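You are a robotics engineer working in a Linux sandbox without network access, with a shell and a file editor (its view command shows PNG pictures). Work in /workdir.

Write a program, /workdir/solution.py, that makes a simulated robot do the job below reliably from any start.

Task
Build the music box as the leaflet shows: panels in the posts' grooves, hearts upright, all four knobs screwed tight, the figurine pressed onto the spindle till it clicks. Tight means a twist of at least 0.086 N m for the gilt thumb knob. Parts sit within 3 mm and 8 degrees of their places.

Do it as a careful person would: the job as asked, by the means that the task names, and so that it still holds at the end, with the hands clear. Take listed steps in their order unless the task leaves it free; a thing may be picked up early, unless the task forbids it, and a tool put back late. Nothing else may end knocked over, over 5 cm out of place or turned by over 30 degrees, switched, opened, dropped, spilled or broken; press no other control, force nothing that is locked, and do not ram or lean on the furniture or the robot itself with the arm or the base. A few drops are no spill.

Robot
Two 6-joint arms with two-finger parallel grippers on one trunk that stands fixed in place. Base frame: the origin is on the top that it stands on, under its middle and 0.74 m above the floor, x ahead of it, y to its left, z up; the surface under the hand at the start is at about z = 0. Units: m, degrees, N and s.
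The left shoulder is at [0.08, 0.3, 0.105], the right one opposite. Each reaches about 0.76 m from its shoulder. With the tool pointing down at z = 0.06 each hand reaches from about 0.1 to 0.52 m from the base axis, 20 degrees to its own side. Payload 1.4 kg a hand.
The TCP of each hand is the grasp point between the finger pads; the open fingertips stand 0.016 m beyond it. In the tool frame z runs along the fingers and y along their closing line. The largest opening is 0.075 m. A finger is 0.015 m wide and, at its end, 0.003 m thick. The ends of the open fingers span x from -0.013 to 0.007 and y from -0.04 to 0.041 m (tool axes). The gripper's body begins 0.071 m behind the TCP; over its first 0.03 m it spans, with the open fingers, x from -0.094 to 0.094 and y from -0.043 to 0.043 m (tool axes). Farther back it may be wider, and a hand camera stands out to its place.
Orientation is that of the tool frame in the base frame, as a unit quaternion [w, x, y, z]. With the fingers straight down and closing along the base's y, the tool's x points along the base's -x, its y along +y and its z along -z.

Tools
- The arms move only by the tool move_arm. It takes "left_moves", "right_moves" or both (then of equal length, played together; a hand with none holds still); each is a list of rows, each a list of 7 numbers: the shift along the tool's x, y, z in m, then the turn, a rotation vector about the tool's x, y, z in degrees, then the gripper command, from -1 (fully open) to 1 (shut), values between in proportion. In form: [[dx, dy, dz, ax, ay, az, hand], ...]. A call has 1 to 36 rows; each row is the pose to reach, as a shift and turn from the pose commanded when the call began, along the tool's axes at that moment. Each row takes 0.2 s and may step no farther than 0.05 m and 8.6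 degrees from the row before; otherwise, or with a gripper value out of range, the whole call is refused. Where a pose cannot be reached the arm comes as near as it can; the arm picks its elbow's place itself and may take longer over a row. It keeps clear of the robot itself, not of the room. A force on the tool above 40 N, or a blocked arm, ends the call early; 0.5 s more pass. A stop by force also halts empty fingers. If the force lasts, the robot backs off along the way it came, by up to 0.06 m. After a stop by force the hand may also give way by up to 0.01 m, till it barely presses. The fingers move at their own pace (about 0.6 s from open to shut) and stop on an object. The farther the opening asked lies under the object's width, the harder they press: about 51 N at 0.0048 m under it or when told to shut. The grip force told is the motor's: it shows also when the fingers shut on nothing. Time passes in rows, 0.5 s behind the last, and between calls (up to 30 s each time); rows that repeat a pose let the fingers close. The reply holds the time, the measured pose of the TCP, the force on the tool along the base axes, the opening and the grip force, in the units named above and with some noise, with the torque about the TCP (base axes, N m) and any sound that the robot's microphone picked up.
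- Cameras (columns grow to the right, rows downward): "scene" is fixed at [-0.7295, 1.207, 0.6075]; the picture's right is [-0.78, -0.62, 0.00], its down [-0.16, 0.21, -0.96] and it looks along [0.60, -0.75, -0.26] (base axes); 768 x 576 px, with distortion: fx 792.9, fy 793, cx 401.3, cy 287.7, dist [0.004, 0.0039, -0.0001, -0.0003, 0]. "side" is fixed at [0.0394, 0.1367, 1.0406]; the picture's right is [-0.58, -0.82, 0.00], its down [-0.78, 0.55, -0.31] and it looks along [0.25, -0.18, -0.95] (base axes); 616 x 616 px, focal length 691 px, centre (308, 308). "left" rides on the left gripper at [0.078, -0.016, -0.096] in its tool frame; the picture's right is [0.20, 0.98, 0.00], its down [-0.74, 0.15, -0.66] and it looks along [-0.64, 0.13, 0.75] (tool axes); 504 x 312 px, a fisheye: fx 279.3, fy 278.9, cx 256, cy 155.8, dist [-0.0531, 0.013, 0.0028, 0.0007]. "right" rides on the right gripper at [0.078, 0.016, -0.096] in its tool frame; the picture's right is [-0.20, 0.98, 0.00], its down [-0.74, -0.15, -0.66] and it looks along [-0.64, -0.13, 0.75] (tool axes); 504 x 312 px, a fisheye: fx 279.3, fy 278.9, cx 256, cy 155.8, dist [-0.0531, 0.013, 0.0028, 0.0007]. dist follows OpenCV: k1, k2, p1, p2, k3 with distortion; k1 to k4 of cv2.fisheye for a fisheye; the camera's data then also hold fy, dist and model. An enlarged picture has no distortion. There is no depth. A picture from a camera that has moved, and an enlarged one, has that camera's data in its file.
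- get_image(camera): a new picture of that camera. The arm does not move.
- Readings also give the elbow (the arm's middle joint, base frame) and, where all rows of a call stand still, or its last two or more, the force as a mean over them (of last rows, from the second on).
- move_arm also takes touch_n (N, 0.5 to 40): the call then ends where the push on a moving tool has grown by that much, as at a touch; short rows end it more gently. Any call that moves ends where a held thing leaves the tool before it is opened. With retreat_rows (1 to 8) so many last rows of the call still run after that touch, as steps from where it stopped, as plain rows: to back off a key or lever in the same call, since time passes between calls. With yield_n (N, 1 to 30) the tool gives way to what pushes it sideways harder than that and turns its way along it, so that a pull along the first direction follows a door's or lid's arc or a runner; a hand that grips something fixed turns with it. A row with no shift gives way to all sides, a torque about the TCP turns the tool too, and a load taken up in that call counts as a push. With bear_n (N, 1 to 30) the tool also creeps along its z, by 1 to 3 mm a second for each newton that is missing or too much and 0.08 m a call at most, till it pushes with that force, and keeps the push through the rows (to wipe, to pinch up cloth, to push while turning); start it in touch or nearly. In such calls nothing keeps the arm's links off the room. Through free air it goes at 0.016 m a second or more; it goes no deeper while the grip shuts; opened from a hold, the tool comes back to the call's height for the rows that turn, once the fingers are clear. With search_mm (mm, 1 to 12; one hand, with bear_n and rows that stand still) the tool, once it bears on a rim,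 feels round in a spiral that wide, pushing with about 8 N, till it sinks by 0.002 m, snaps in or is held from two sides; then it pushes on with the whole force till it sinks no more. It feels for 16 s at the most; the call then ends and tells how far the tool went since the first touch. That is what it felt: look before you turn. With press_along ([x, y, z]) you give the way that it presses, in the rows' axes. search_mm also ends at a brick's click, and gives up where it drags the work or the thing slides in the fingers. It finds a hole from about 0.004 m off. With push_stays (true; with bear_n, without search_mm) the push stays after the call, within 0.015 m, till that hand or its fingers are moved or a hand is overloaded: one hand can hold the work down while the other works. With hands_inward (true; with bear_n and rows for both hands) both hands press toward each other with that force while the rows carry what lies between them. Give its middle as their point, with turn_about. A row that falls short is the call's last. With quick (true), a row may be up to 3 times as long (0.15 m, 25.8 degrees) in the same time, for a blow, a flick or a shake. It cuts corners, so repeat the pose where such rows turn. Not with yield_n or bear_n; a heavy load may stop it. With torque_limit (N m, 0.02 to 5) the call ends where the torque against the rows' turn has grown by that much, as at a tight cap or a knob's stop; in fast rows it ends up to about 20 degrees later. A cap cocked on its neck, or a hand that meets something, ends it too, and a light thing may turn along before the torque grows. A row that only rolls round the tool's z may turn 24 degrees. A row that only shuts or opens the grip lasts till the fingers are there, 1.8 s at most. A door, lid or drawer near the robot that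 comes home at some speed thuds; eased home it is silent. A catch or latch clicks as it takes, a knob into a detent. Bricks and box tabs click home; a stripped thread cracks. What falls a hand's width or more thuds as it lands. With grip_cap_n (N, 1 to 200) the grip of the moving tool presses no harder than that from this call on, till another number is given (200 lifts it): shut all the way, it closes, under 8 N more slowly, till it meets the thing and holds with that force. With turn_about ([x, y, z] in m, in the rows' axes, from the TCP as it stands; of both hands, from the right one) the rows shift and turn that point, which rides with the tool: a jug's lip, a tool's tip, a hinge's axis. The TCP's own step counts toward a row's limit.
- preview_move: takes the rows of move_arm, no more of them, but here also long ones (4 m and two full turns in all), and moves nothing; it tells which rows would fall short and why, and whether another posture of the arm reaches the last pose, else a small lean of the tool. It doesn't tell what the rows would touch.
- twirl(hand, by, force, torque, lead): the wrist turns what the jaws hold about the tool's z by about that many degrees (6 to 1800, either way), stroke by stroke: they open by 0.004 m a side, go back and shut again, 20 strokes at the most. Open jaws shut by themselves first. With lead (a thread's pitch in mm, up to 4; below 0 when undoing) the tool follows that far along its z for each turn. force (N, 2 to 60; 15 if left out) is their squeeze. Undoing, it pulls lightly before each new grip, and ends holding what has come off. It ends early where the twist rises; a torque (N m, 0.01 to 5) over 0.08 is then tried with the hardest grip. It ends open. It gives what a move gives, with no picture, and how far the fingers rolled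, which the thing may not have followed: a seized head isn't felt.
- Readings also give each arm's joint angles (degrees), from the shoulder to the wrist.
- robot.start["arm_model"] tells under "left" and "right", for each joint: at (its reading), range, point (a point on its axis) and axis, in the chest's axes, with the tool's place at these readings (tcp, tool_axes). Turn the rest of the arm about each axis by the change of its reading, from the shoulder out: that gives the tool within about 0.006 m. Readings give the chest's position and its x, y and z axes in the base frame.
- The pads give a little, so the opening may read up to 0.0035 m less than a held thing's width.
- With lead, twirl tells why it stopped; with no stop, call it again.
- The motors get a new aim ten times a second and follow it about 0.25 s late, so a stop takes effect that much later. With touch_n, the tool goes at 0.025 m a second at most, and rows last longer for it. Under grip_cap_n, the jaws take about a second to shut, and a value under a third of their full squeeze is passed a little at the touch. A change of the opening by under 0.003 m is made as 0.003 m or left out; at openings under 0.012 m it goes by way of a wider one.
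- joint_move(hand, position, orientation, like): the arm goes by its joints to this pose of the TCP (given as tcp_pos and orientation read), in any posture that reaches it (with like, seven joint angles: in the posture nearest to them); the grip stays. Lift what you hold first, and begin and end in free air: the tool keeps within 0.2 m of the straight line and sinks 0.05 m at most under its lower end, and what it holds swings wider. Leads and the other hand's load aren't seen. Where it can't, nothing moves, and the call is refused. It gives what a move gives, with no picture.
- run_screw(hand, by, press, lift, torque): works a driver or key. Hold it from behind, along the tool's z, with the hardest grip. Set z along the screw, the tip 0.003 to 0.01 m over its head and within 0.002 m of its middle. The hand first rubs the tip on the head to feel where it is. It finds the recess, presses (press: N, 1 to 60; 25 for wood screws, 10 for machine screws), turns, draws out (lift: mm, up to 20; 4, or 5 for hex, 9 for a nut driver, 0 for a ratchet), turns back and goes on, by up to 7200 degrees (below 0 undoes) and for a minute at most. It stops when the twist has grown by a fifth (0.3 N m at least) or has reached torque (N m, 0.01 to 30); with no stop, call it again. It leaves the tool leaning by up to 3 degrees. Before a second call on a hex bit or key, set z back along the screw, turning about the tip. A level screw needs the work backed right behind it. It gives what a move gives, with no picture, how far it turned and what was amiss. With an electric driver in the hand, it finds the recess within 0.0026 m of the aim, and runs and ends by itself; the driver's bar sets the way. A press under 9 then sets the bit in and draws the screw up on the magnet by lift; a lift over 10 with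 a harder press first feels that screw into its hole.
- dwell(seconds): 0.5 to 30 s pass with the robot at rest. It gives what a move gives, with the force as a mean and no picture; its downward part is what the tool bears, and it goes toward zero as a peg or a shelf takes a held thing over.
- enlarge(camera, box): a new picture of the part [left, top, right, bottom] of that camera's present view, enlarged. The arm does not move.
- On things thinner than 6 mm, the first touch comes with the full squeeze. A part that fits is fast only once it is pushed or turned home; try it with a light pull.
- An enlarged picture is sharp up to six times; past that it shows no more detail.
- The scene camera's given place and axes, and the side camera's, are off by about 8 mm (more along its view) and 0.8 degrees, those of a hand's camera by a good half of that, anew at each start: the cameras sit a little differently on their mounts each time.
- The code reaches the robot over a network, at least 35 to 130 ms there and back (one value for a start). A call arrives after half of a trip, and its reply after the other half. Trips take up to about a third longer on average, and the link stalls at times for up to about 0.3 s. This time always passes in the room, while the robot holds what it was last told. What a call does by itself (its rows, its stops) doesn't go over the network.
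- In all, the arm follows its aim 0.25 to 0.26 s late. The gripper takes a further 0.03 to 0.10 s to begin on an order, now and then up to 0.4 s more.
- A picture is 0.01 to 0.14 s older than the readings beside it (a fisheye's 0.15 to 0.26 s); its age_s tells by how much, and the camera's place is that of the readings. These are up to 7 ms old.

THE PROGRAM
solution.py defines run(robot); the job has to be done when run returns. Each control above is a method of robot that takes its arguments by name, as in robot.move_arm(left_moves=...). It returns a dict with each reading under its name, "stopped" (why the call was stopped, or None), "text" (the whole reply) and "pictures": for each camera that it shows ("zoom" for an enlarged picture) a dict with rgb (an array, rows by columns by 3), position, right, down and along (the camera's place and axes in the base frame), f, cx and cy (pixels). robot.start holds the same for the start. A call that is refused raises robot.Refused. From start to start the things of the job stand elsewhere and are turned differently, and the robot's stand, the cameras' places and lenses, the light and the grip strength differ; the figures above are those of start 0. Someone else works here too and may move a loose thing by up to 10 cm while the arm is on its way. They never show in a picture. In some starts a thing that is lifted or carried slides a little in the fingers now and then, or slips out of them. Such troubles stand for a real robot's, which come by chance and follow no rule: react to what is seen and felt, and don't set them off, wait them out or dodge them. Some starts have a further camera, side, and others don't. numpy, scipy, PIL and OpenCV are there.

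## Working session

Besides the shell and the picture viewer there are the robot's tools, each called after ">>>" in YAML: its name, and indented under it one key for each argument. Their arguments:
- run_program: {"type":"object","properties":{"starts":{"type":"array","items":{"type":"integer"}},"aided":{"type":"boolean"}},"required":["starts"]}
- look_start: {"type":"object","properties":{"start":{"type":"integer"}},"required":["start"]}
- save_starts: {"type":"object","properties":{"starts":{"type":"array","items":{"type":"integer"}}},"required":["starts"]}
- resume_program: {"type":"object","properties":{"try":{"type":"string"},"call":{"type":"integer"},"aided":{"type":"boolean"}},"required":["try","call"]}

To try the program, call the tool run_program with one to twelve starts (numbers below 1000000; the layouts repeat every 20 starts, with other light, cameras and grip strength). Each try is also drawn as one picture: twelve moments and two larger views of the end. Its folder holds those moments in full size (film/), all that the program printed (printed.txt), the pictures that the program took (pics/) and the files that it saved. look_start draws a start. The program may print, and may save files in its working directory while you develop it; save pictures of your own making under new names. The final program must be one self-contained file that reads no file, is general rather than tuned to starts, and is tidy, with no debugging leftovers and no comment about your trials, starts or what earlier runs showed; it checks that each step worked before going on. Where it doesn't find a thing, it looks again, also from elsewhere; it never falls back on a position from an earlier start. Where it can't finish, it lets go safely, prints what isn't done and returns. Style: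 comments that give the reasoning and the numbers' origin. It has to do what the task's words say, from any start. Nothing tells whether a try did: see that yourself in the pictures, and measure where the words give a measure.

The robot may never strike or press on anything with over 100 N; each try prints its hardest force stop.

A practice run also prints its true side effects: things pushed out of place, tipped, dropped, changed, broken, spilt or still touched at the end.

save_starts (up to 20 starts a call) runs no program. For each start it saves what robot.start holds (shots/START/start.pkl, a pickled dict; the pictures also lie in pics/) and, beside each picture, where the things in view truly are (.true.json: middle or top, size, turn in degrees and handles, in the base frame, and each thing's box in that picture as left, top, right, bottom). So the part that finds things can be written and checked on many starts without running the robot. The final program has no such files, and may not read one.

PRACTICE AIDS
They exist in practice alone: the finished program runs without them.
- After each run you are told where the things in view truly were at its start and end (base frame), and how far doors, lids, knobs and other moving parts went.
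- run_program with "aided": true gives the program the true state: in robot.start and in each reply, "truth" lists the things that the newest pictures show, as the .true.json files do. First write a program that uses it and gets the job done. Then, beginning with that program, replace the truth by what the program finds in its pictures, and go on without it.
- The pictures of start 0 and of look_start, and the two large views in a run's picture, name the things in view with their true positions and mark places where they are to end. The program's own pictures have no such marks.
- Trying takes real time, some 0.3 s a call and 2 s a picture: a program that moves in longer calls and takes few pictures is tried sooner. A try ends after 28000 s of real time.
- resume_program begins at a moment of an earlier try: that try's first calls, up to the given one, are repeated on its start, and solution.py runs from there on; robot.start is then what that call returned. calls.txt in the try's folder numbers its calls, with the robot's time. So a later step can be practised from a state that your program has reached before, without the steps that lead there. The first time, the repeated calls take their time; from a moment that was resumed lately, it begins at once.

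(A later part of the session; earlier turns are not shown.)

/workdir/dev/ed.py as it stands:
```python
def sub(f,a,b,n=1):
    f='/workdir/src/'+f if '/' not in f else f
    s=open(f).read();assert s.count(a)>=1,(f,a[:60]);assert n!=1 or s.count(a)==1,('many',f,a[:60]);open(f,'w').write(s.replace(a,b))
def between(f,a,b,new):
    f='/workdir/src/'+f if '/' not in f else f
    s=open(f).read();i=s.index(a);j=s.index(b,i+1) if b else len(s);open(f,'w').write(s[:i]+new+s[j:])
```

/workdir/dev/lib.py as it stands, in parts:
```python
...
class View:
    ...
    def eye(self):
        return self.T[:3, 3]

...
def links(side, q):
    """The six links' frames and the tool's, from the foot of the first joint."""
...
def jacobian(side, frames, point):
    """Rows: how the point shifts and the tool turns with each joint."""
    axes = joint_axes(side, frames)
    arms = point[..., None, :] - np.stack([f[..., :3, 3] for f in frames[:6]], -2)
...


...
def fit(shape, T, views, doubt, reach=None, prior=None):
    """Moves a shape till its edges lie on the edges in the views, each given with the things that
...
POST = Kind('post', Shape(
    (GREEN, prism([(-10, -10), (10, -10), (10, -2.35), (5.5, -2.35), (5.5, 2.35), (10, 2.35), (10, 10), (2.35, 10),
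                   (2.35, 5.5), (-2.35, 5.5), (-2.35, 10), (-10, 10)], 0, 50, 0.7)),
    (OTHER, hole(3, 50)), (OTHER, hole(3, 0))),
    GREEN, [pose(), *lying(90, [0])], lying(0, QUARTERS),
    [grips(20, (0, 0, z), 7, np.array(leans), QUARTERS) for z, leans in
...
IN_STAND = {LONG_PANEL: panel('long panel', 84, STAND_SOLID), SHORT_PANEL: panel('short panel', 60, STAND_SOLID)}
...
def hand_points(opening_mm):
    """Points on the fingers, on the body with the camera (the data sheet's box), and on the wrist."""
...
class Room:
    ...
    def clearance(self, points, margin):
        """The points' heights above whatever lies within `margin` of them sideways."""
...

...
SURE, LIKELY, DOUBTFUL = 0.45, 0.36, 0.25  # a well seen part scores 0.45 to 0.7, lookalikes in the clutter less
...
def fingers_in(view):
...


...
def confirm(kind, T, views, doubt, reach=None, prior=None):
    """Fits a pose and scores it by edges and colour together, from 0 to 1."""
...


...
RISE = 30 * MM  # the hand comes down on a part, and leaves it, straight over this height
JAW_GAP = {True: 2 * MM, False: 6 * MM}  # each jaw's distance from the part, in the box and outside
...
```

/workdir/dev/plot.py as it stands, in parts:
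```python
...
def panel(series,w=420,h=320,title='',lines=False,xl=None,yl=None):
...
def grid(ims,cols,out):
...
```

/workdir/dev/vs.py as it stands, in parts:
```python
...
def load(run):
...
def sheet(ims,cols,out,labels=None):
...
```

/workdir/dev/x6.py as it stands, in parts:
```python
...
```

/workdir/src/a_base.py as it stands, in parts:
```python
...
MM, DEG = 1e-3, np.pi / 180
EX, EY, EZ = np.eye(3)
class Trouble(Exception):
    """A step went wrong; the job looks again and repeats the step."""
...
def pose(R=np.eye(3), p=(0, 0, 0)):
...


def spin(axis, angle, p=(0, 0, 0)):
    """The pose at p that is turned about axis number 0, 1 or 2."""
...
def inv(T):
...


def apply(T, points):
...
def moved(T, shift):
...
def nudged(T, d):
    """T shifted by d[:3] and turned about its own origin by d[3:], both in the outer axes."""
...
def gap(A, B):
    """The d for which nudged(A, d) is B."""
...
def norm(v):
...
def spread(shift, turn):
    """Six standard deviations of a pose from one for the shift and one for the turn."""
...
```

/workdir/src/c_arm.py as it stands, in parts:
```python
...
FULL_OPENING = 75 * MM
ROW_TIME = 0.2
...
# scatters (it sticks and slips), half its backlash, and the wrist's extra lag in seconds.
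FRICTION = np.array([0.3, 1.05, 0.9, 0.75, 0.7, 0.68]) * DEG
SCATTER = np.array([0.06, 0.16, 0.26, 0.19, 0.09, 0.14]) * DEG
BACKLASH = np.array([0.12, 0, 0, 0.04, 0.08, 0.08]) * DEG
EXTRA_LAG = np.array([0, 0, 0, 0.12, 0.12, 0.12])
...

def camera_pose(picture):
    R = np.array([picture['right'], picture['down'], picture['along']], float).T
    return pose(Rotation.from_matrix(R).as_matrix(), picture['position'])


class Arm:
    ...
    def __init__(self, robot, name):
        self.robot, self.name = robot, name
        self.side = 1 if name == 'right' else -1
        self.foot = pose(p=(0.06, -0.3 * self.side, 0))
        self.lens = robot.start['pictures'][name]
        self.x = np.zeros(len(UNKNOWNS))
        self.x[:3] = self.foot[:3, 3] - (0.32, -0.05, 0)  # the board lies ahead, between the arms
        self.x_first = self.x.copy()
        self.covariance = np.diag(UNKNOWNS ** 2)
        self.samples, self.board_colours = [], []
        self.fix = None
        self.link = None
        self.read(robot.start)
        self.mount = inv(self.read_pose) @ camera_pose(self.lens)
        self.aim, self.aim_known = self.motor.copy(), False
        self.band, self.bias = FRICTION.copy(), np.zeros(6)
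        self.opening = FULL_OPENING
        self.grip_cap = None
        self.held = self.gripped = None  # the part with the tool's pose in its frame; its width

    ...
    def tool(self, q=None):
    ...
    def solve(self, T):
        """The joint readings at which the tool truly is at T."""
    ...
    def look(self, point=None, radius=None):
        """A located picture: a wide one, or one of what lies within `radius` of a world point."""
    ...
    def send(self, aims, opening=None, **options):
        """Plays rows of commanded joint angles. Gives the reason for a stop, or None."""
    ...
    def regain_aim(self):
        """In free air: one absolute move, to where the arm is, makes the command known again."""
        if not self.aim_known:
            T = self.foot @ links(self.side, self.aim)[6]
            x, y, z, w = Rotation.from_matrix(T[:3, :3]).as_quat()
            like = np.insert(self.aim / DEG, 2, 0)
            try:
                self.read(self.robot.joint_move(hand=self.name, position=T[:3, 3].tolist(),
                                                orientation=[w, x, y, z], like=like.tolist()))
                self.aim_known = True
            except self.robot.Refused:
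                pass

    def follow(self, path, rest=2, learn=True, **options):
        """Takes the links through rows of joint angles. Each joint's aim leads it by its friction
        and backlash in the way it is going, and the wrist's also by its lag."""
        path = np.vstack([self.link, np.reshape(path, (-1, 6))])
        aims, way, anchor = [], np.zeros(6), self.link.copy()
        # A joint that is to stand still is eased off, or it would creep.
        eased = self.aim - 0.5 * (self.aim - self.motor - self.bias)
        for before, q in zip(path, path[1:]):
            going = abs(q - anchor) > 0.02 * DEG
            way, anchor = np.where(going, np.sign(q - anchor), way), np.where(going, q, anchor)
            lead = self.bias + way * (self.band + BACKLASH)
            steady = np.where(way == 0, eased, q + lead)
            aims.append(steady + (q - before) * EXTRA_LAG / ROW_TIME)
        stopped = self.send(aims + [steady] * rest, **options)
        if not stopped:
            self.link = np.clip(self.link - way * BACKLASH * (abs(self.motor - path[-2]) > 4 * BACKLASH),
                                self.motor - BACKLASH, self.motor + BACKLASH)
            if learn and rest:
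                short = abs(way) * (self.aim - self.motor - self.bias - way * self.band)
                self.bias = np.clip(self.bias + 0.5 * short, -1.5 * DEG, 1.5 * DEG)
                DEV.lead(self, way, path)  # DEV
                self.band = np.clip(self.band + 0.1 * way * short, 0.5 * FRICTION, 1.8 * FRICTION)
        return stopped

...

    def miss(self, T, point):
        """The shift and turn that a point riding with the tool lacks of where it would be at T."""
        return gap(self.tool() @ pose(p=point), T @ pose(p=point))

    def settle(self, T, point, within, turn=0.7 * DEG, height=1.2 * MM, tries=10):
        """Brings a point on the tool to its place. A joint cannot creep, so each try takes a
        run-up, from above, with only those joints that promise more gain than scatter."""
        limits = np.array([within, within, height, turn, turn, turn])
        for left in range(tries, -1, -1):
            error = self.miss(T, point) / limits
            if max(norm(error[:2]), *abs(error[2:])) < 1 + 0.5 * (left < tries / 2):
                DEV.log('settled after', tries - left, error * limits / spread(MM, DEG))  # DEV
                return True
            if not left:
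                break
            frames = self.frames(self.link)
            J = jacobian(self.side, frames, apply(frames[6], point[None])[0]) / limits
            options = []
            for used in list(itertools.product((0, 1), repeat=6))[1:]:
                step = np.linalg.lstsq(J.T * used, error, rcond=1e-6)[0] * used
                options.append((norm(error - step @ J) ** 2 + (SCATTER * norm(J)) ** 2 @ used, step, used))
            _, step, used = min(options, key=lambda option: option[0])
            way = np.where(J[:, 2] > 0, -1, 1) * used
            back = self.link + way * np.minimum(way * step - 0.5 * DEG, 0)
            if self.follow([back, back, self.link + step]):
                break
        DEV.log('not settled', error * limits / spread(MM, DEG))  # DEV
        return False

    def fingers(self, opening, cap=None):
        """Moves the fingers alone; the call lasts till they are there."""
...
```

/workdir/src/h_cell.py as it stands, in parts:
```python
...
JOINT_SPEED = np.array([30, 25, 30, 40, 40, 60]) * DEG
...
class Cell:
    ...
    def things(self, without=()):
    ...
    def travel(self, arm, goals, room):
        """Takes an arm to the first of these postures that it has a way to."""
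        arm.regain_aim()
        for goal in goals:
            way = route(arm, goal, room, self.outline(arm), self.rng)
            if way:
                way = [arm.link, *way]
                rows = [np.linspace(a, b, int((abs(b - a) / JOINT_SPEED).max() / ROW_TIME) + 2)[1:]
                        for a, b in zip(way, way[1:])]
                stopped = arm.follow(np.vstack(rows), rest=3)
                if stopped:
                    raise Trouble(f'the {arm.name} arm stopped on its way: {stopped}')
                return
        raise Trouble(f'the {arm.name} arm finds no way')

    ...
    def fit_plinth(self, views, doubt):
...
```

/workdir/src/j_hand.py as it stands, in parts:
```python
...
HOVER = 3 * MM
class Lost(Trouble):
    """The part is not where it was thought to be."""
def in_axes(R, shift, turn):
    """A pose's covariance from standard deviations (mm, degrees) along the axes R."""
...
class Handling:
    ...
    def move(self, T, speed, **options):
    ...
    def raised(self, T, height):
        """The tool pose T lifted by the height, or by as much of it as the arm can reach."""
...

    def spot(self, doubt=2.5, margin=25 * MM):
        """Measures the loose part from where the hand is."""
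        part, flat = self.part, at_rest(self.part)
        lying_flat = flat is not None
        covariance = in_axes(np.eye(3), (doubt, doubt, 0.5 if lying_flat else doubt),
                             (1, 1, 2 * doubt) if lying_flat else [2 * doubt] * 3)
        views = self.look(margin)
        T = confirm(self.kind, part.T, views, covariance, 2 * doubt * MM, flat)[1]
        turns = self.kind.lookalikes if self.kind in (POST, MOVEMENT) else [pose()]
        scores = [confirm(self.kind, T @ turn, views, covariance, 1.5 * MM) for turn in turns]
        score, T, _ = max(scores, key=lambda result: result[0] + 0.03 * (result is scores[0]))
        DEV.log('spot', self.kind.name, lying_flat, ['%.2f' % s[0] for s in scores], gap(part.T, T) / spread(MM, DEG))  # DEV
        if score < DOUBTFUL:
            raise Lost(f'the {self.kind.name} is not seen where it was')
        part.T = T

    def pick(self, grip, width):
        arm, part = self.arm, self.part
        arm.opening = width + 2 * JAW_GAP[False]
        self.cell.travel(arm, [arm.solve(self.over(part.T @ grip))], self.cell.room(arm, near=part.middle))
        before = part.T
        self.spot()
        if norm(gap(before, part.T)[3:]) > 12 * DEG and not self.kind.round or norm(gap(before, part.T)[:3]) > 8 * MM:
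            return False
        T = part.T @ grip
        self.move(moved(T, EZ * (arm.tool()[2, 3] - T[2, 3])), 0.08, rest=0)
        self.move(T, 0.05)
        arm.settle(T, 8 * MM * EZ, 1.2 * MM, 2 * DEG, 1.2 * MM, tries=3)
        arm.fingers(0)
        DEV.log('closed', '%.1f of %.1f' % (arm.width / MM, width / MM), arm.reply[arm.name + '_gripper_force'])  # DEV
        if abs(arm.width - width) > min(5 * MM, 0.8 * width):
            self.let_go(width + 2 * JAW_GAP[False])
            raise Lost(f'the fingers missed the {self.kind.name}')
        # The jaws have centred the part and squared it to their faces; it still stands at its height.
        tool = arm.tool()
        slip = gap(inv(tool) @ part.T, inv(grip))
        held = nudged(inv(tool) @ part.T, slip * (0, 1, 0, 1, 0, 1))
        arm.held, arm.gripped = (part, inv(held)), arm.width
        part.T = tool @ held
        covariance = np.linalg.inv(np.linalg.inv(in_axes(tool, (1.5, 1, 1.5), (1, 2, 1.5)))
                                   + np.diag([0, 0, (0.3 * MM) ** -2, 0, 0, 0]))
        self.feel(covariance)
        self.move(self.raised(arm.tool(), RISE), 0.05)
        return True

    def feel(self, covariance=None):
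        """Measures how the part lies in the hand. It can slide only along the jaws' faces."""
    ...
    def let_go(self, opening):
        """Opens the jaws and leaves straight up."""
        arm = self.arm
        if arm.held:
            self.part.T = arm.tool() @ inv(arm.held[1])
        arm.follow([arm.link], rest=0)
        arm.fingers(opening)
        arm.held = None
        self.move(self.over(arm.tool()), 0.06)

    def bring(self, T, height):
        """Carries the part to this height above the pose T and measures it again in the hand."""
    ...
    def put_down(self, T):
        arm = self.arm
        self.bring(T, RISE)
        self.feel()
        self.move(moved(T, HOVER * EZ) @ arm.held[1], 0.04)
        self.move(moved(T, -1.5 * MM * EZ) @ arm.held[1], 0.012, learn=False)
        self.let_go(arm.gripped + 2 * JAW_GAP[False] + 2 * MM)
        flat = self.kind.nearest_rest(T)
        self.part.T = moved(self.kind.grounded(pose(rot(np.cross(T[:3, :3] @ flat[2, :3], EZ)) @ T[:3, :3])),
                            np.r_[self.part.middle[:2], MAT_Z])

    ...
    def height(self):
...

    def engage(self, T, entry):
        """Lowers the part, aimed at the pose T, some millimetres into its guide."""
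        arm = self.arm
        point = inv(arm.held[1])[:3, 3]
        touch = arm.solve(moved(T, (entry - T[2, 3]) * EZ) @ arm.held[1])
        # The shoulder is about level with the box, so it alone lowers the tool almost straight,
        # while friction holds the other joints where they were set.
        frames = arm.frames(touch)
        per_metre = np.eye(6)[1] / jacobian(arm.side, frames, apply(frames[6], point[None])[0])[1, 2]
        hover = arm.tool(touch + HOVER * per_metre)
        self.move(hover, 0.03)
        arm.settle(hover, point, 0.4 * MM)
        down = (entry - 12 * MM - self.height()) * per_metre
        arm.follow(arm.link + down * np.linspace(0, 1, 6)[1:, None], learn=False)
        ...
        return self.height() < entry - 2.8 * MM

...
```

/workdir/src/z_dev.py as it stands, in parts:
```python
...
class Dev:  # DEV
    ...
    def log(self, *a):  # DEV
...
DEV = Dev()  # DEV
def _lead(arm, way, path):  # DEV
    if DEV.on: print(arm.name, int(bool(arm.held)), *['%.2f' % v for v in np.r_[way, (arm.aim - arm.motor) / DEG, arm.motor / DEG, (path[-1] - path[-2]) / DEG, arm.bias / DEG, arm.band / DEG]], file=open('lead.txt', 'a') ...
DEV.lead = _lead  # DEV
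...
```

>>> run_program:
  starts: [2,9]

```text
start 2: the program ran to its end; ended at 312 s after 159 calls; force stops 0; side effects: none; picture: runs/013_start2/film.png
truly, at the start (base frame, m): musical movement middle [0.368, 0.098, 0.054], turned -108.0 degrees; grooved corner post middle [0.268, 0.05, 0.043], turned 93.0 degrees; grooved corner post middle [0.392, -0.161, 0.043], turned -91.0 degrees; grooved corner post middle [0.143, -0.062, 0.043], turned -148.0 degrees; grooved corner post middle [0.152, 0.058, 0.043], turned -113.0 degrees; long striped panel middle [0.37, 0.24, 0.041], turned -90.0 degrees; long striped panel middle [0.31, 0.24, 0.041], turned -90.0 degrees; short striped panel middle [0.25, 0.24, 0.041], turned -90.0 degrees; short striped panel middle [0.19, 0.24, 0.041], turned -90.0 degrees; music box deck middle [0.335, -0.295, 0.027], turned -90.0 degrees; gilt thumb knob middle [0.22, -0.22, 0.028], turned -90.0 degrees; gilt thumb knob middle [0.22, -0.275, 0.028], turned -90.0 degrees; gilt thumb knob middle [0.22, -0.33, 0.028], turned -90.0 degrees; gilt thumb knob middle [0.22, -0.385, 0.028], turned -90.0 degrees; turntable figurine middle [0.285, -0.41, 0.034], turned -46.0 degrees; pink baby t-shirt middle [0.218, 0.476, 0.034], its own corners (two of the hem, then the upper outer ends) [[0.17, 0.437, 0.002], [0.201, 0.454, 0.002], [0.298, 0.425, 0.006], [0.181, 0.566, 0.001]], the middle of its top edge [0.298, 0.519, 0.008], 23% lying open
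truly, at the end (base frame, m): musical movement middle [0.295, -0.069, 0.067], turned -90.0 degrees; grooved corner post middle [0.331, -0.118, 0.053], turned 91.0 degrees; grooved corner post middle [0.259, -0.118, 0.053], turned 0.0 degrees; grooved corner post middle [0.141, -0.07, 0.028], turned -139.0 degrees; grooved corner post middle [0.152, 0.058, 0.043], turned -112.0 degrees; long striped panel middle [0.37, 0.24, 0.041], turned -90.0 degrees; long striped panel middle [0.31, 0.24, 0.041], turned -90.0 degrees; short striped panel middle [0.25, 0.24, 0.041], turned -90.0 degrees; short striped panel middle [0.19, 0.24, 0.041], turned -90.0 degrees; music box deck middle [0.335, -0.295, 0.027], turned -90.0 degrees; gilt thumb knob middle [0.22, -0.22, 0.028], turned -90.0 degrees; gilt thumb knob middle [0.22, -0.275, 0.028], turned -90.0 degrees; gilt thumb knob middle [0.22, -0.33, 0.028], turned -90.0 degrees; gilt thumb knob middle [0.22, -0.385, 0.028], turned -90.0 degrees; turntable figurine middle [0.285, -0.41, 0.034], turned -46.0 degrees; music box plinth middle [0.295, -0.07, 0.055], turned -90.0 degrees
the fingers missed the post

start 9: the program crashed; ended at 368 s after 229 calls; force stops 0; side effects: none; picture: runs/013_start9/film.png
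truly, at the start (base frame, m): musical movement middle [0.399, 0.12, 0.054], turned -117.0 degrees; grooved corner post middle [0.297, 0.032, 0.043], turned 97.0 degrees; grooved corner post middle [0.409, -0.162, 0.043], turned 84.0 degrees; grooved corner post middle [0.167, -0.114, 0.025], turned -14.0 degrees; grooved corner post middle [0.145, 0.043, 0.025], turned -5.0 degrees; long striped panel middle [0.42, 0.24, 0.041], turned -90.0 degrees; long striped panel middle [0.36, 0.24, 0.041], turned -90.0 degrees; short striped panel middle [0.3, 0.24, 0.041], turned -90.0 degrees; short striped panel middle [0.24, 0.24, 0.041], turned -90.0 degrees; music box deck middle [0.427, -0.294, 0.027], turned 22.0 degrees; gilt thumb knob middle [0.27, -0.22, 0.028], turned -90.0 degrees; gilt thumb knob middle [0.27, -0.275, 0.028], turned -90.0 degrees; gilt thumb knob middle [0.27, -0.33, 0.028], turned -90.0 degrees; gilt thumb knob middle [0.27, -0.385, 0.028], turned -90.0 degrees; turntable figurine middle [0.299, -0.467, 0.034], turned 24.0 degrees; pink baby t-shirt middle [0.268, 0.476, 0.034], its own corners (two of the hem, then the upper outer ends) [[0.22, 0.437, 0.002], [0.251, 0.454, 0.002], [0.348, 0.425, 0.006], [0.231, 0.566, 0.001]], the middle of its top edge [0.348, 0.519, 0.008], 23% lying open
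truly, at the end (base frame, m): musical movement middle [0.346, -0.069, 0.067], turned -90.0 degrees; grooved corner post middle [0.309, -0.118, 0.053], turned 1.0 degrees; grooved corner post middle [0.382, -0.117, 0.053], turned 90.0 degrees; grooved corner post middle [0.309, -0.022, 0.053], turned -90.0 degrees; grooved corner post middle [0.382, -0.021, 0.056], turned -160.0 degrees; long striped panel middle [0.309, -0.07, 0.054], turned -90.0 degrees; long striped panel middle [0.36, 0.24, 0.041], turned -90.0 degrees; short striped panel middle [0.3, 0.24, 0.041], turned -90.0 degrees; short striped panel middle [0.24, 0.24, 0.041], turned -90.0 degrees; music box deck middle [0.427, -0.294, 0.027], turned 22.0 degrees; gilt thumb knob middle [0.27, -0.22, 0.028], turned -90.0 degrees; gilt thumb knob middle [0.27, -0.275, 0.028], turned -90.0 degrees; gilt thumb knob middle [0.27, -0.33, 0.028], turned -90.0 degrees; gilt thumb knob middle [0.27, -0.385, 0.028], turned -90.0 degrees; turntable figurine middle [0.299, -0.467, 0.034], turned 24.0 degrees; music box plinth middle [0.345, -0.07, 0.055], turned -90.0 degrees
Traceback (most recent call last):
  File "solution.py", line 1761, in run
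    tot,arm,grip,width,T,seat=plan(c,part,seats)
                              ~~~~^^^^^^^^^^^^^^
  File "solution.py", line 1519, in plan
    raise Trouble(f'no grip on the {kind.name} leads to its place')
<run_path>.Trouble: no grip on the long panel leads to its place
```

```bash
cd /workdir; grep -v -e found -e state runs/013_start9/log.txt | cut -c1-170; echo; grep -v -e found -e state runs/013_start2/log.txt | tail -6 | cut -c1-170
```

```text
[15] plinth [ 0.5  0.4 -0.1  0.1 -0.1  0. ]
[15] == movement left 0.9 seat t=66
[16] spot movement True ['0.50', '0.51'] [-0.2 -0.1  0.2  0.1  0.   0.2]
[16] settled after 2 [-0.  -0.  -0.1  0.1  0.4  0.1]
[16] closed 24.6 of 26.0 52.6
[17] feel 0.45 [ 1.1 -0.3 -0.1  0.1 -0.  -0.2]
[18] plinth [ 0.2  0.5 -0.1  0.1 -0.  -0. ]
[19] feel 0.48 [-0.5 -0.2  0.8  0.1 -0.1 -0.2]
[19] settled after 1 [-0.1  0.1  0.9 -0.1 -0.2 -0.2]
[19] engage: sank 1.6 off [-0.1 -0.  -0.1 -0.3 -0.2] [-1.5  0.2  3.3] [-0.3  1.7  0.  -0.3  0.4 -0.5] [-0.2 -0.8 -0.2 -0.1  0.1 -0.4] [0.2 1.2 0.8 0.6 0.6 0.4]
[20] plinth [ 0.2  0.5 -0.1  0.1  0.  -0. ]
[21] feel 0.45 [-0.1  0.   0.3  0.  -0.2  0. ]
[21] settled after 6 [-0.2 -0.4  0.1  0.2  0.2 -0. ]
[21] engage: sank 2.9 off [ 0.2 -0.1  0.1 -0.1  0. ] [-2.2  2.5  2.2] [ 0.1  2.4 -0.1  0.4 -0.2  0.4] [ 0.  -0.1 -0.1  0.3 -0.   0.2] [0.3 1.3 0.8 0.7 0.6 0.5]
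[21] down: above seat 0.3 [ 5.6 -5.9  1.7]
[22] seated 0.51 [0.4 0.1 0.1 0.1 0.1 0. ]
[22] == post right 0.2 seat t=35
[23] spot post True ['0.59', '0.45', '0.38', '0.50'] [ 0.1 -0.3  0.7  0.  -0.2  0.2]
[23] settled after 3 [ 0.1 -0.1  0.7 -0.5 -0.  -0.2]
[23] closed 19.5 of 20.0 53.3
[24] feel 0.56 [-1.3  0.5  0.2 -0.3 -0.   0.1]
[25] plinth [ 0.   0.5 -0.1  0.1 -0.  -0. ]
[26] feel 0.60 [-0.1 -0.1  1.3  0.1 -0.1  0.1]
[26] settled after 5 [ 0.1  0.  -0.7 -0.5  0.1 -0.6]
[26] engage: sank 1.2 off [ 0.1  0.  -0.  -0.6 -0.6] [-3.9 -3.4  5.2] [ 0.1  2.3  0.5 -0.3 -0.  -0.3] [ 0.1 -0.2 -0.   0.1 -0.1 -0.2] [0.2 0.8 0.9 0.5 0.6 0.3]
[27] plinth [ 0.   0.5 -0.1  0.1 -0.  -0. ]
[28] feel 0.59 [-0.  -0.2 -0.1  0.   0.   0.1]
[28] settled after 2 [ 0.3 -0.   0.4  0.  -0.   0.6]
[28] engage: sank 9.7 off [ 0.8  0.4  1.1 -1.5  0.6] [-2.8 -1.8  0.7] [ 0.   1.2 -0.2  0.   0.2 -0.3] [ 0.2 -0.1 -0.3  0.   0.  -0. ] [0.2 0.8 0.9 0.5 0.7 0.5]
[28] down: above seat 2.2 [2.8 0.2 6.9]
[29] seated 0.51 [-1.2  0.6  3.3  0.3  0.6 -0.7]
[29] == post right 0.5 seat t=170
[30] spot post True ['0.58', '0.54', '0.43', '0.49'] [-0.3 -0.   0.6 -0.1 -0.1 -0.1]
[30] settled after 1 [ 0.   0.3 -0.5  0.1 -0.1  0.1]
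[30] closed 19.2 of 20.0 53.0
[31] feel 0.63 [-0.   0.   0.1  0.2 -0.1  0.2]
[32] plinth [ 0.1  0.4 -0.   0.1  0.  -0.2]
[33] feel 0.60 [ 0.   0.   0.  -0.1  0.1 -0.1]
[33] settled after 8 [-0.5 -0.   0.2  0.2  0.1 -0.3]
[33] engage: sank 9.3 off [-0.1  0.3  0.9 -1.3 -0.3] [-2.8 -1.3 -0.1] [ 0.   1.2 -0.  -0.1 -0.  -0.1] [-0.  -0.4 -0.  -0.1 -0.  -0.1] [0.2 1.2 0.9 0.5 0.7 0.5]
[33] down: above seat 51.0 [-1.3 -1.6 22.5]
[34] seated 0.07 [-0.4  1.  50.4 -1.4  0.2 -0.5]
[34] == post right 0.6 seat t=207
[35] spot post True ['0.56', '0.46', '0.31', '0.40'] [ 0.1  0.1  0.3  0.3 -0.1  0. ]
[35] settled after 2 [ 0.   0.1  0.2 -0.1  0.   0. ]
[35] closed 19.2 of 20.0 52.8
[36] feel 0.63 [-0.3  0.4 -0.3 -0.5  0.2  0.6]
[37] plinth [ 0.1  0.6 -0.   0.   0.  -0.1]
[38] feel 0.60 [ 0.  -0.1 -0.4  0.2 -0.1  0. ]
[38] settled after 7 [-0.2 -0.1 -0.6  0.   0.  -1. ]
[38] engage: sank 9.4 off [-0.1  0.2  1.2 -1.  -1. ] [-2.1 -3.   0.2] [ 0.1  1.1 -0.2 -0.2 -0.1 -0.4] [ 0.1 -0.4 -0.1 -0.2 -0.1 -0.2] [0.3 1.  0.9 0.5 0.6 0.5]
[38] down: above seat -0.1 [ 1.1 -0.6  1.9]
[39] seated 0.55 [-0.  -0.1 -0.2  0.   0.3  1.1]
[39] == post right 0.6 seat t=246
[40] spot post True ['0.58', '0.52', '0.44', '0.50'] [-0.5 -0.6 -0.4 -0.1 -0.5 -0.2]
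[40] settled after 2 [ 0.5  0.2 -0.2 -0.5 -0.2 -0.8]
[40] closed 19.5 of 20.0 53.4
[41] feel 0.59 [-0.4  0.1 -0.3  0.   0.1  0.5]
[42] plinth [ 0.1  0.8  0.1 -0.   0.  -0.3]
[43] feel 0.60 [-0.3  0.   0.5 -0.  -0.5 -0.2]
[43] settled after 2 [ 0.1  0.3  0.7  0.2 -0.   0.1]
[43] engage: sank 2.2 off [-0.2  0.   0.3 -0.1  0.1] [-1.8 -2.1  2.4] [-0.1  2.2 -0.5  0.2 -0.4 -0.2] [ 0.  -0.4 -0.6  0.1  0.  -0.1] [0.2 1.1 0.8 0.4 0.6 0.3]
[44] plinth [ 0.1  1.   0.2 -0.   0.  -0.3]
[45] feel 0.61 [-0.  -0.  -0.   0.   0.   0.1]
[45] settled after 1 [ 0.4 -0.1  1.1  0.4 -0.2  0. ]
[45] engage: sank 6.6 off [ 0.5  0.1  0.9 -0.7  0.1] [-1.2  0.2  1.6] [-0.1  1.6 -0.  -0.2 -0.4 -0.4] [-0.1 -0.4 -0.2 -0.2 -0.1 -0.3] [0.3 1.2 0.8 0.5 0.7 0.4]
[45] down: above seat 51.4 [-3.3 -0.5 18.2]
[46] seated 0.02 [-0.3  1.7 52.4  6.1 -1.9  0.2]
[46] == long panel left 0.9 seat t=124
[47] spot long panel True ['0.48'] [ 0.   0.   0.  -0.  -0.1 -0. ]
[47] settled after 2 [-0.2 -0.2  1.  -0.1 -0.4 -0.7]
[47] closed 3.0 of 4.0 52.5
[48] feel 0.46 [ 0.5 -0.4 -0.3 -0.  -0.   0.1]
[49] plinth [-0.1  0.6  0.2 -0.   0.  -0.1]
[50] feel 0.50 [-0.6  0.1 -0.2 -0.2 -0.4 -0.1]
[50] settled after 6 [-0.3  0.4 -0.1  0.  -0.4 -0.7]
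[50] engage: sank 0.6 off [-0.7  0.9 -0.1 -0.5 -0.7] [-4.9  6.1  2. ] [-0.1  2.4  0.1 -0.3  0.1 -0.3] [-0.1  0.1 -0.5  0.1 -0.  -0. ] [0.3 1.2 0.9 0.8 0.7 0.5]
[51] plinth [-0.1  0.6  0.2 -0.   0.  -0.1]
[52] feel 0.49 [-0.   0.1 -0.3 -0.  -0.   0. ]
[52] settled after 7 [-0.1  0.3 -1.7  0.4  0.1  0.2]
[52] engage: sank 1.4 off [-0.5  0.7  0.1 -0.1  0.2] [-3.8  4.3  1.5] [-0.   2.1  0.1 -0.   0.1 -0.3] [-0.  -0.5 -0.  -0.2 -0.  -0.1] [0.3 1.2 0.8 0.7 0.7 0.5]
[53] plinth [-0.1  0.6  0.2 -0.   0.  -0. ]
[54] feel 0.49 [-0.   0.  -0.   0.   0.1  0. ]
[54] settled after 9 [ 0.4 -0.4  0.2  0.1  0.2  1. ]
[54] engage: sank 7.5 off [-0.1  0.1 -0.6 -0.3  1. ] [-1.8  2.1  0.8] [-0.1  1.3  0.1 -0.  -0.2  0.4] [-0.  -0.5  0.  -0.2 -0.1  0.1] [0.3 1.2 0.7 0.7 0.7 0.6]
[54] down: above seat 1.9 [ 5.4 -4.3  2.6]
[55] seated 0.46 [ 0.1  0.1  1.6  0.2 -0.1  0.4]

[49] down: above seat -0.5 [ 1.8 -0.4  4.3]
[50] seated 0.56 [ 0.1  0.7 -0.2 -0.1  0.2  0.6]
[50] == post left 0.3 seat t=225
[51] spot post True ['0.57', '0.38', '0.38', '0.55'] [-0.1  0.2  0.2  0.   0.2  0.4]
[51] settled after 2 [ 0.5 -0.1 -0.3  0.9 -0.5  0. ]
[51] closed 0.0 of 20.0 38.6
```

```bash
cd /workdir/dev; export OPENBLAS_NUM_THREADS=1; cat > t.py <<'E'
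from vs import *
V=load('013_start2');W=load('013_start9')
ims=[V[51].rgb,W[34].rgb,W[45].rgb,W[52].rgb,W[55].rgb,W[19].rgb]
sheet([cv2.resize(i,(400,400)) for i in ims],3,'a.png',['2:51','9:34','9:45','9:52','9:55','9:19'])
print(V.meta[51]['tool'],V.meta[51]['link']/DEG)
E
python3 t.py; tail -12 ../runs/013_start2/calls.txt | cut -c1-150; tail -7 ../runs/013_start2/lead.txt | cut -c1-130; ls ../runs/013_start2/film
```

```text
[[ 0.8  0.5 -0.1 -0.2]
 [ 0.5 -0.9 -0.1  0. ]
 [-0.2  0.  -1.   0.1]
 [ 0.   0.   0.   1. ]] [ 81.9  21.4  83.7  64.   80.2 -64.3]
148 292.5 s move_arm
149 300.5 s move_arm
150 302.1 s move_arm
151 302.1 s enlarge
152 303.0 s move_arm
153 304.7 s move_arm
154 306.3 s move_arm
155 307.9 s move_arm
156 308.8 s move_arm
157 309.6 s move_arm
158 310.5 s move_arm
159 312.1 s move_arm
right 0 0.00 -1.00 -1.00 1.00 -1.00 0.00 0.32 -1.27 -0.69 0.46 -0.59 -0.20 32.31 11.56 95.97 63.34 93.35 33.36 0.00 -0.19 -2.06 2.
right 0 -1.00 -1.00 -1.00 -1.00 1.00 1.00 -0.74 -0.20 -1.02 -0.29 0.04 -0.39 -29.58 -16.04 90.26 74.47 90.38 0.80 -2.92 -1.31 -3.5
left 0 1.00 1.00 -1.00 -1.00 -1.00 -1.00 -0.19 1.01 0.74 -0.60 -0.45 0.02 81.99 21.39 83.69 63.99 80.13 -64.40 5.85 1.93 -0.23 -0.
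left 0 1.00 1.00 1.00 -1.00 1.00 -1.00 0.16 0.81 0.70 0.09 -0.88 -0.21 81.39 22.09 91.81 57.01 81.73 -63.41 0.04 0.20 1.50 -1.83 0
left 0 0.00 1.00 0.00 0.00 -1.00 0.00 0.09 0.85 0.42 0.27 -0.79 -0.05 81.27 21.17 91.97 56.87 79.59 -63.38 0.00 0.50 0.00 0.00 -1.
left 0 0.00 1.00 0.00 0.00 -1.00 1.00 0.05 0.94 0.45 0.23 -0.66 0.56 81.16 20.91 91.98 56.87 79.61 -63.53 0.00 0.50 0.00 0.00 -0.5
left 0 -1.00 -1.00 -1.00 1.00 0.00 -1.00 -0.42 -1.60 -0.35 0.03 -0.65 -0.25 81.00 20.41 86.33 64.12 79.78 -63.60 -0.01 -0.15 -2.08
00_0s.png
01_21s.png
02_40s.png
03_64s.png
04_98s.png
05_116s.png
06_144s.png
07_166s.png
08_199s.png
09_240s.png
10_268s.png
11_312s.png
```

View /workdir/v/a.png

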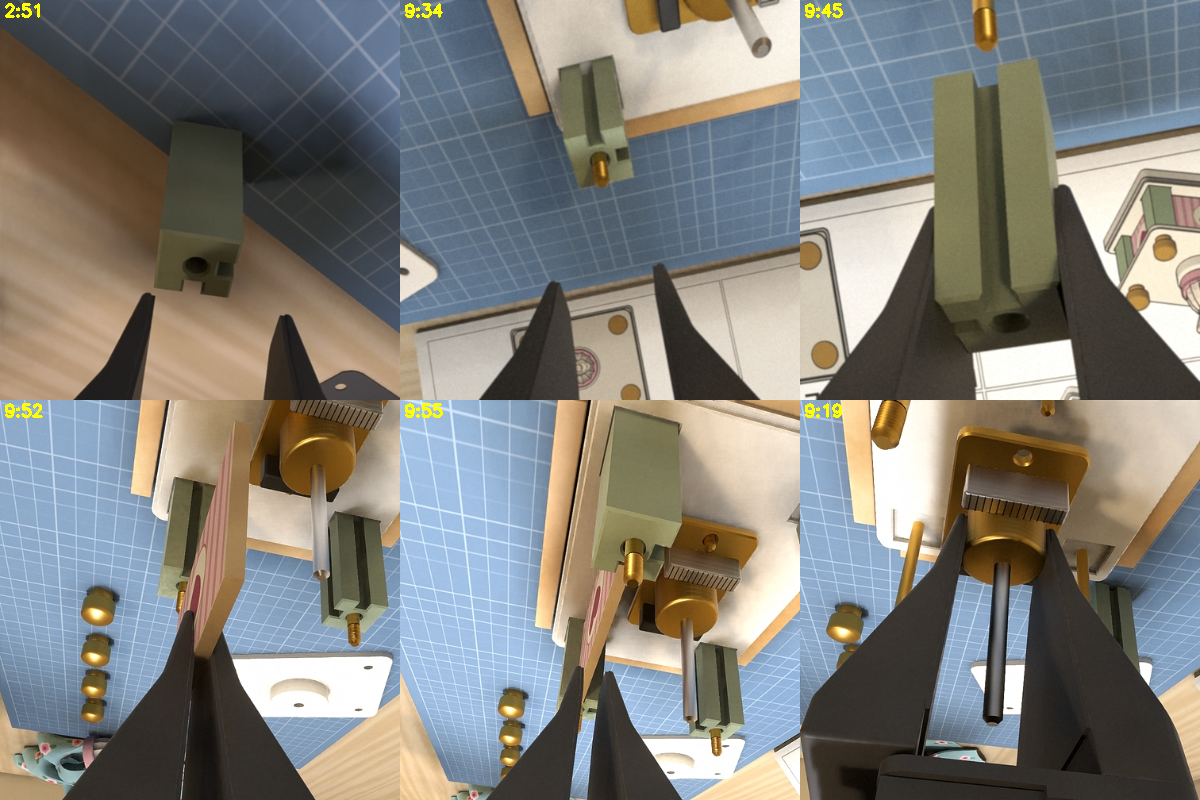

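```bash
cd /workdir/dev; export OPENBLAS_NUM_THREADS=1; cat > ld.py <<'E'
from vs import *
from plot import *
np.set_printoptions(precision=2)
rows=[]
for r in sys.argv[1:]:
    for l in open('/workdir/runs/%s/lead.txt'%r):
        w=l.split();rows.append([w[0]=='right']+[float(x) for x in w[1:]])
a=np.array(rows,float);side=a[:,0];held=a[:,1];way,lead,q,last,bias,band=[a[:,2+6*k:8+6*k] for k in range(6)]
fr=links(1,q*DEG);lever=-jacobian(1,fr,fr[5][:,:3,3]+0.07*fr[5][:,:3,2])[...,2]
ims=[]
for j in range(6):
    m=way[:,j]!=0;w=way[m,j];fast=np.minimum(abs(last[m,j]),3)/3
    X=np.c_[np.ones(m.sum()),w,lever[m,j],w*abs(lever[m,j]),w*fast,held[m]]
    c=np.linalg.lstsq(X,lead[m,j],rcond=1e-6)[0];res=lead[m,j]-X@c
    cur=lead[m,j]-bias[m,j]-w*band[m,j]
    print(j+1,m.sum(),'const,way,lever,way*lever,way*fast,held',c,'sd %.2f'%res.std(),'current %.2f'%cur.std(),'autocorr %.2f %.2f'%(np.corrcoef(res[1:],res[:-1])[0,1],np.corrcoef(res[4:],res[:-4])[0,1]))
    i=np.flatnonzero(m);ims.append(panel([(i[w>0],lead[m,j][w>0]),(i[w<0],lead[m,j][w<0])],w=620,h=230,title='j%d'%(j+1)))
grid(ims,2,'/workdir/v/a.png')
E
python3 ld.py 013_start2 013_start9
```

```text
1 124 const,way,lever,way*lever,way*fast,held [-0.01  0.27 -0.    0.    0.03  0.04] sd 0.24 current 0.13 autocorr 0.03 -0.14
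2 175 const,way,lever,way*lever,way*fast,held [ 0.41  0.08 -1.77  2.83  0.06 -0.11] sd 0.31 current 0.19 autocorr 0.35 -0.03
3 123 const,way,lever,way*lever,way*fast,held [-0.4   0.75  1.18 -0.56  0.32 -0.18] sd 0.41 current 0.25 autocorr 0.14 -0.03
4 131 const,way,lever,way*lever,way*fast,held [ 0.03  0.62 -0.76  2.69 -0.28 -0.06] sd 0.37 current 0.22 autocorr -0.09 -0.02
5 134 const,way,lever,way*lever,way*fast,held [-0.03  0.53 -0.87  7.   -0.31  0.02] sd 0.30 current 0.19 autocorr 0.04 -0.03
6 179 const,way,lever,way*lever,way*fast,held [ 0.02  0.53 -0.    0.   -0.63 -0.05] sd 0.44 current 0.30 autocorr 0.09 -0.08
```

View /workdir/v/a.png

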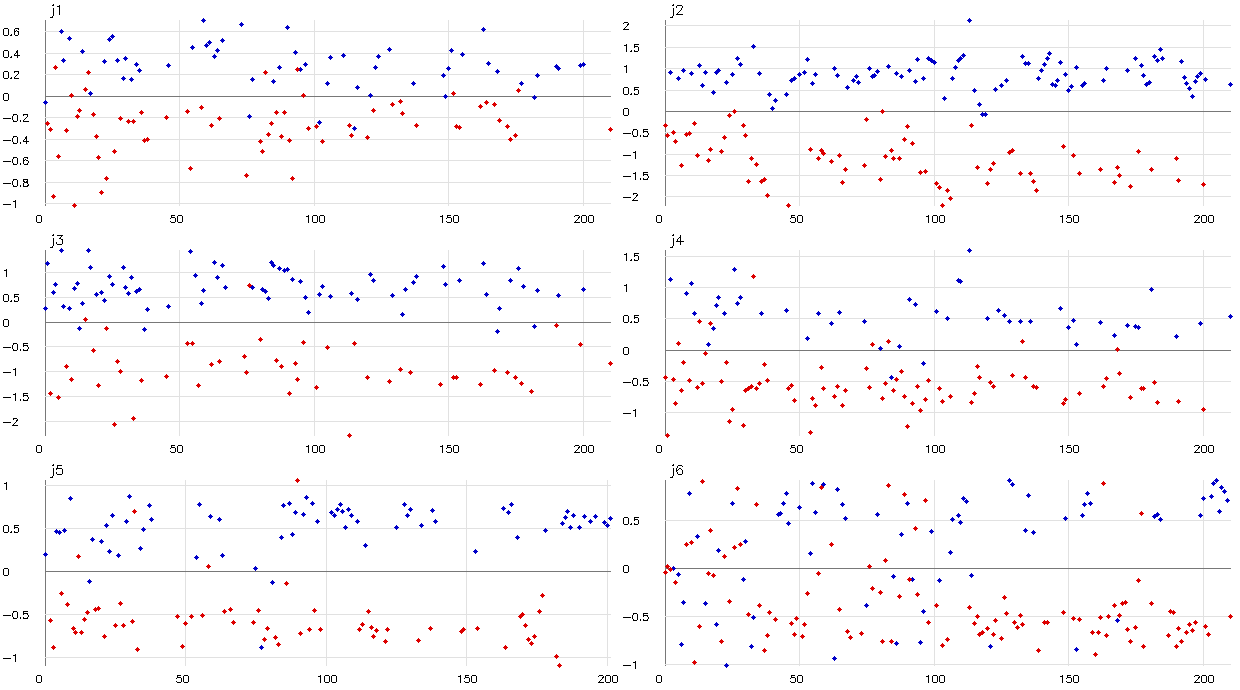

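```bash
cd /workdir; cat > /tmp/e.py <<'E'
import sys;sys.path.insert(0,'/workdir/dev')
from ed import *
f='c_arm.py'
sub(f,"FRICTION = np.array([0.3, 1.05, 0.9, 0.75, 0.7, 0.68]) * DEG","FRICTION = np.array([0.28, 1.05, 0.8, 0.62, 0.64, 0.62]) * DEG")
sub(f,"self.band, self.bias = FRICTION.copy(), np.zeros(6)","self.bias = np.zeros(6)")
between(f,"    def follow(self","    def miss(self",'''    def lead(self, q, way):
        """How far the aim must be ahead of joints that move this way. The shoulder's friction
        and sag grow with the hand's reach; the bias is what the last moves lacked."""
        frames = links(self.side, q)
        reach = norm(frames[5][:2, 3] + 0.07 * frames[5][:2, 2]) - 0.02
        lead = way * FRICTION
        lead[1] = (0.4 - 1.8 * reach + way[1] * (0.1 + 2.8 * reach)) * DEG
        return lead + self.bias

    def follow(self, path, rest=2, learn=0.3, **options):
        """Takes the links through rows of joint angles. Each joint's aim leads it by its friction
        and backlash in the way it is going, and the wrist's also by its lag."""
        path = np.vstack([self.link, np.reshape(path, (-1, 6))])
        aims, way, anchor = [], np.zeros(6), self.link.copy()
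        # A joint that is to stand still is eased off, or it would creep.
        eased = (self.aim + self.motor + self.lead(self.link, way)) / 2
        for k, q in enumerate(path[1:], 1):
            going = abs(q - anchor) > 0.04 * DEG
            way, anchor = np.where(going, np.sign(q - anchor), way), np.where(going, q, anchor)
            early = (path[min(k + 1, len(path) - 1)] - q) * EXTRA_LAG / ROW_TIME
            aims.append(np.where(way == 0, eased, q + self.lead(q, way) + way * BACKLASH + early))
        stopped = self.send(aims + aims[-1:] * rest, **options)
        if not stopped:
            self.link = np.clip(self.link - way * BACKLASH * (abs(self.motor - path[-2]) > 4 * BACKLASH),
                                self.motor - BACKLASH, self.motor + BACKLASH)
            lack = abs(way) * (self.aim - self.motor - self.lead(self.link, way))
            if learn: DEV.lead(self, way, path)  # DEV
            self.bias = np.clip(self.bias + learn * np.clip(lack, -0.6 * DEG, 0.6 * DEG), -1.2 * DEG, 1.2 * DEG)
        return stopped

    def line(self, T, speed):
        """Rows of joint angles that take the tool straight to T."""
        start = self.tool()
        d = gap(start, T)
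        return self.solve(nudged(start, d * eased_shares(max(norm(d[:3]), 0.15 * norm(d[3:])) / speed)[:, None]))

''')
sub(f,"def camera_pose(picture):",'''def eased_shares(seconds):
    """The shares of a way that are done after each row, with a gentle start and stop."""
    steps = np.ones(int(seconds / ROW_TIME) + 1)
    steps = np.convolve(steps, (1, 2, 1)) if len(steps) > 2 else steps
    return np.cumsum(steps) / steps.sum()


def camera_pose(picture):''')
sub(f,"if self.follow([back, back, self.link + step]):","if self.follow([back, back, self.link + step], learn=0.5):")
sub(f,"                self.aim_known = True\n","                self.aim_known, self.bias = True, np.zeros(6)\n")
f='h_cell.py'
between(f,"                way = [arm.link, *way]\n","                if stopped:","""                way = np.array([arm.link, *way])
                times = np.r_[0, np.cumsum((abs(np.diff(way, axis=0)) / JOINT_SPEED).max(1) + 1e-6)]
                rows = np.transpose([np.interp(eased_shares(times[-1]) * times[-1], times, q) for q in way.T])
                arm.bias /= 2
                stopped = arm.follow(rows, learn=0)
""")
sub('z_dev.py',", arm.band / DEG]]",", arm.lead(arm.link, way) / DEG]]")
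f='j_hand.py'
sub(f,"""        arm.opening = width + 2 * JAW_GAP[False]
        self.cell.travel(""","""        arm.opening = self.widest(part.T @ grip, width)
        self.cell.travel(""")
sub(f,"    def spot(self",'''    def widest(self, T, width):
        """The opening for a tool at T that leaves the most room both inside and outside the jaws."""
        room = self.cell.room(self.arm, [self.part], self.part.middle)
        for jaw_gap in np.array([14, 11, 8, 6, 4, 3, 2]) * MM:
            opening = min(width + 2 * jaw_gap, FULL_OPENING)
            if room.clearance(apply(T, hand_points(round(opening / MM))), min(jaw_gap, 6 * MM)).min() > 0:
                break
        return opening

    def spot(self''')
between(f,"        T = part.T @ grip\n        self.move(moved(T, EZ","        DEV.log('closed'","""        self.grasp(grip, width)
        self.move(self.raised(arm.tool(), RISE), 0.05)
        return True

    def grasp(self, grip, width):
        \"\"\"Comes straight down on the part and closes the jaws.\"\"\"
        arm, part, opening = self.arm, self.part, self.arm.opening
        T = part.T @ grip
        above = moved(T, EZ * (arm.tool()[2, 3] - T[2, 3]))
        room = (opening - width) / 2
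        arm.settle(above, 16 * MM * EZ, room / 4, 3 * DEG, 5 * MM, tries=4)
        self.move(T, 0.04)
        arm.settle(T, 8 * MM * EZ, 1.2 * MM, 2 * DEG, 1.5 * MM, tries=3)
        arm.fingers(0)
""")
sub(f,"""            self.let_go(width + 2 * JAW_GAP[False])
""","""            self.let_go(opening)
""")
sub(f,"""        self.feel(covariance)
        self.move(self.raised(arm.tool(), RISE), 0.05)
        return True
""","""        self.feel(covariance)
""")
sub(f,"        arm.follow([arm.link], rest=0)\n","        arm.send([arm.motor + arm.lead(arm.link, np.zeros(6))])  # no joint pushes any more\n")
sub(f,"0.012, learn=False)","0.012, learn=0)")
sub(f,"self.let_go(arm.gripped + 2 * JAW_GAP[False] + 2 * MM)","self.let_go(self.widest(arm.tool(), arm.gripped + 1 * MM))")
between(f,"    def engage(self",None,'''    def wiggle(self, q, radius):
        """Rows about the posture q that lead the part round a circle and twist it to and fro. The
        moving joints lose their friction, so chamfers can guide the part."""
        arm = self.arm
        frames = arm.frames(q)
        J = jacobian(arm.side, frames, apply(frames[6], inv(arm.held[1])[None, :3, 3])[0])
        turns = np.arange(1, 11) / 5 * 2 * np.pi
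        size = radius * np.sin(np.arange(1, 11) / 10 * np.pi) ** 0.3
        wanted = size[:, None] * np.c_[np.cos(turns), np.sin(turns), np.sin(turns / 2) / self.shape.radius]
        rows = np.tile(q, (10, 1))
        rows[:, 3:] += wanted @ np.linalg.inv(J[3:, [0, 1, 5]])
        return rows

    def push(self, rows):
        stopped = self.arm.follow(rows, rest=1, learn=0)
        if stopped:
            raise Trouble(f'the {self.kind.name} is blocked: {stopped}')

    def engage(self, T, entry, depth=3 * MM):
        """Lowers the part, aimed at the pose T, till it is that deep in its guide."""
        arm = self.arm
        point = inv(arm.held[1])[:3, 3]
        touch = arm.solve(moved(T, (entry - T[2, 3]) * EZ) @ arm.held[1])
        # The shoulder is about level with the box, so it alone lowers the tool almost straight,
        # while friction holds the other joints where they were set.
        frames = arm.frames(touch)
        per_metre = np.eye(6)[1] / jacobian(arm.side, frames, apply(frames[6], point[None])[0])[1, 2]
        hover = arm.tool(touch + HOVER * per_metre)
        self.move(hover, 0.03)
        arm.settle(hover, point, 0.45 * MM)
        # The arm gives about 0.5 N for each millimetre that it is kept from going.
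        pressed = arm.link + (entry - 8 * MM - self.height()) * per_metre
        self.push(np.linspace(arm.link, pressed, 5)[1:])
        for radius in (0.7 * MM, 1.3 * MM, 2 * MM, None):
            DEV.log('engage: sank %.1f' % ((entry - self.height()) / MM), 'off', arm.miss(T @ arm.held[1], point)[[0, 1, 3, 4, 5]] / spread(MM, DEG)[1:], arm.force)  # DEV
            if self.height() < entry - depth:
                return True
            if radius:
                self.push(self.wiggle(pressed, radius))
        return False

    def sink(self, T):
        """Slides the part down its guide to the pose T, in steps too short to build up force."""
        arm, stuck = self.arm, 0
        while stuck < 4:
            before = self.height() - T[2, 3]
            rows = arm.line(moved(T, max(before - 14 * MM, -6 * MM) * EZ) @ arm.held[1], 0.025)
            self.push(np.vstack([rows, self.wiggle(rows[-1], (0.3 + 0.4 * stuck) * MM)]) if stuck else rows)
            left = self.height() - T[2, 3]
            DEV.log('sink: %d left %.1f' % (stuck, left / MM), arm.force)  # DEV
            if left < 0.6 * MM:
                return True
            stuck = 0 if before - left > 9 * MM and left > 6 * MM else stuck + 1
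        return False

    def aim(self, seat, view):
        """The pose for the part, from where the picture shows the things that guide it."""
        cell, seen = self.cell, [(view, [fingers_in(view), *view.carried])]
        cell.plinth = cell.fit_plinth([view], 0.3 * MM)
        DEV.log('plinth', gap(pose(), cell.plinth) / spread(MM, DEG))  # DEV
        T = cell.plinth @ seat.poses
        T = T[norm(gap(T, self.part.T)[:, 3:]).argmin()]
        if self.kind in IN_STAND:
            posts = sorted((p for p in cell.parts if p.kind is POST and p.seat), key=lambda p: norm(p.middle - T[:3, 3]))[:2]
            grooves = []
            for post in posts:
                post.T = fit(POST.shape, post.T, [(view, seen[0][1] + cell.things([post]))],
                             in_axes(np.eye(3), (0.4, 0.4, 0.05), (0.2, 0.2, 1.5)), 1.5 * MM)[0]
                both = apply(post.T, np.array([[5.5, 0, 25], [0, 5.5, 25]]) * MM)
                grooves.append(apply(inv(T), both)[norm(both - T[:3, 3]).argmin()])
            (x0, y0, _), (x1, y1, _) = grooves
            DEV.log('grooves', np.array(grooves)[:, :2].ravel() / MM)  # DEV
            T = T @ spin(2, (y1 - y0) / (x1 - x0), ((x0 + x1) / 2, (y0 + y1) / 2, 0))
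        return T

    def set_in(self, seat, depth=3 * MM):
        """Brings the part over its seat and into its guide. Gives the pose that it was aimed at."""
        arm = self.arm
        for _ in range(4):
            self.feel()
            T = self.aim(seat, arm.look())
            if self.engage(T, seat.entry, depth):
                return T
            self.move(self.raised(T @ arm.held[1], seat.rise), 0.03)
        raise Trouble(f'the {self.kind.name} does not go in')

    def is_seated(self, T):
        """Looks whether the released part sits at T. Its guide fixes it sideways, so one picture
        tells its height."""
        views = self.look(25 * MM)
        score, found, _ = max((confirm(self.kind, start, views, in_axes(np.eye(3), (0.5, 0.5, 3), (1, 1, 8)), 3 * MM,
                                       moved(T, (start[2, 3] - T[2, 3]) * EZ)) for start in (T, self.part.T)),
                              key=lambda result: result[0])
        DEV.log('seated %.2f' % score, gap(T, found) / spread(MM, DEG))  # DEV
        if score < DOUBTFUL:
            raise Lost(f'the {self.kind.name} is not seen in its place')
        self.part.T = found
        return found[2, 3] - T[2, 3] < 1.1 * MM and norm(gap(T, found)[3:]) < 5 * DEG

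    def insert(self, T, seat):
        arm = self.arm
        self.bring(T, seat.rise)
        T = self.set_in(seat)
        for _ in range(3):
            self.sink(T)
            grip, width = arm.held[1], arm.gripped
            self.let_go(self.widest(arm.tool(), width + 1 * MM))
            if self.is_seated(T):
                self.part.seat, seat.part = seat, self.part
                return
            self.grasp(grip, width)
        raise Trouble(f'the {self.kind.name} does not go home')
''')
E
python3 /tmp/e.py; python3 build.py dev/x6.py
```

```text
(no output)
```

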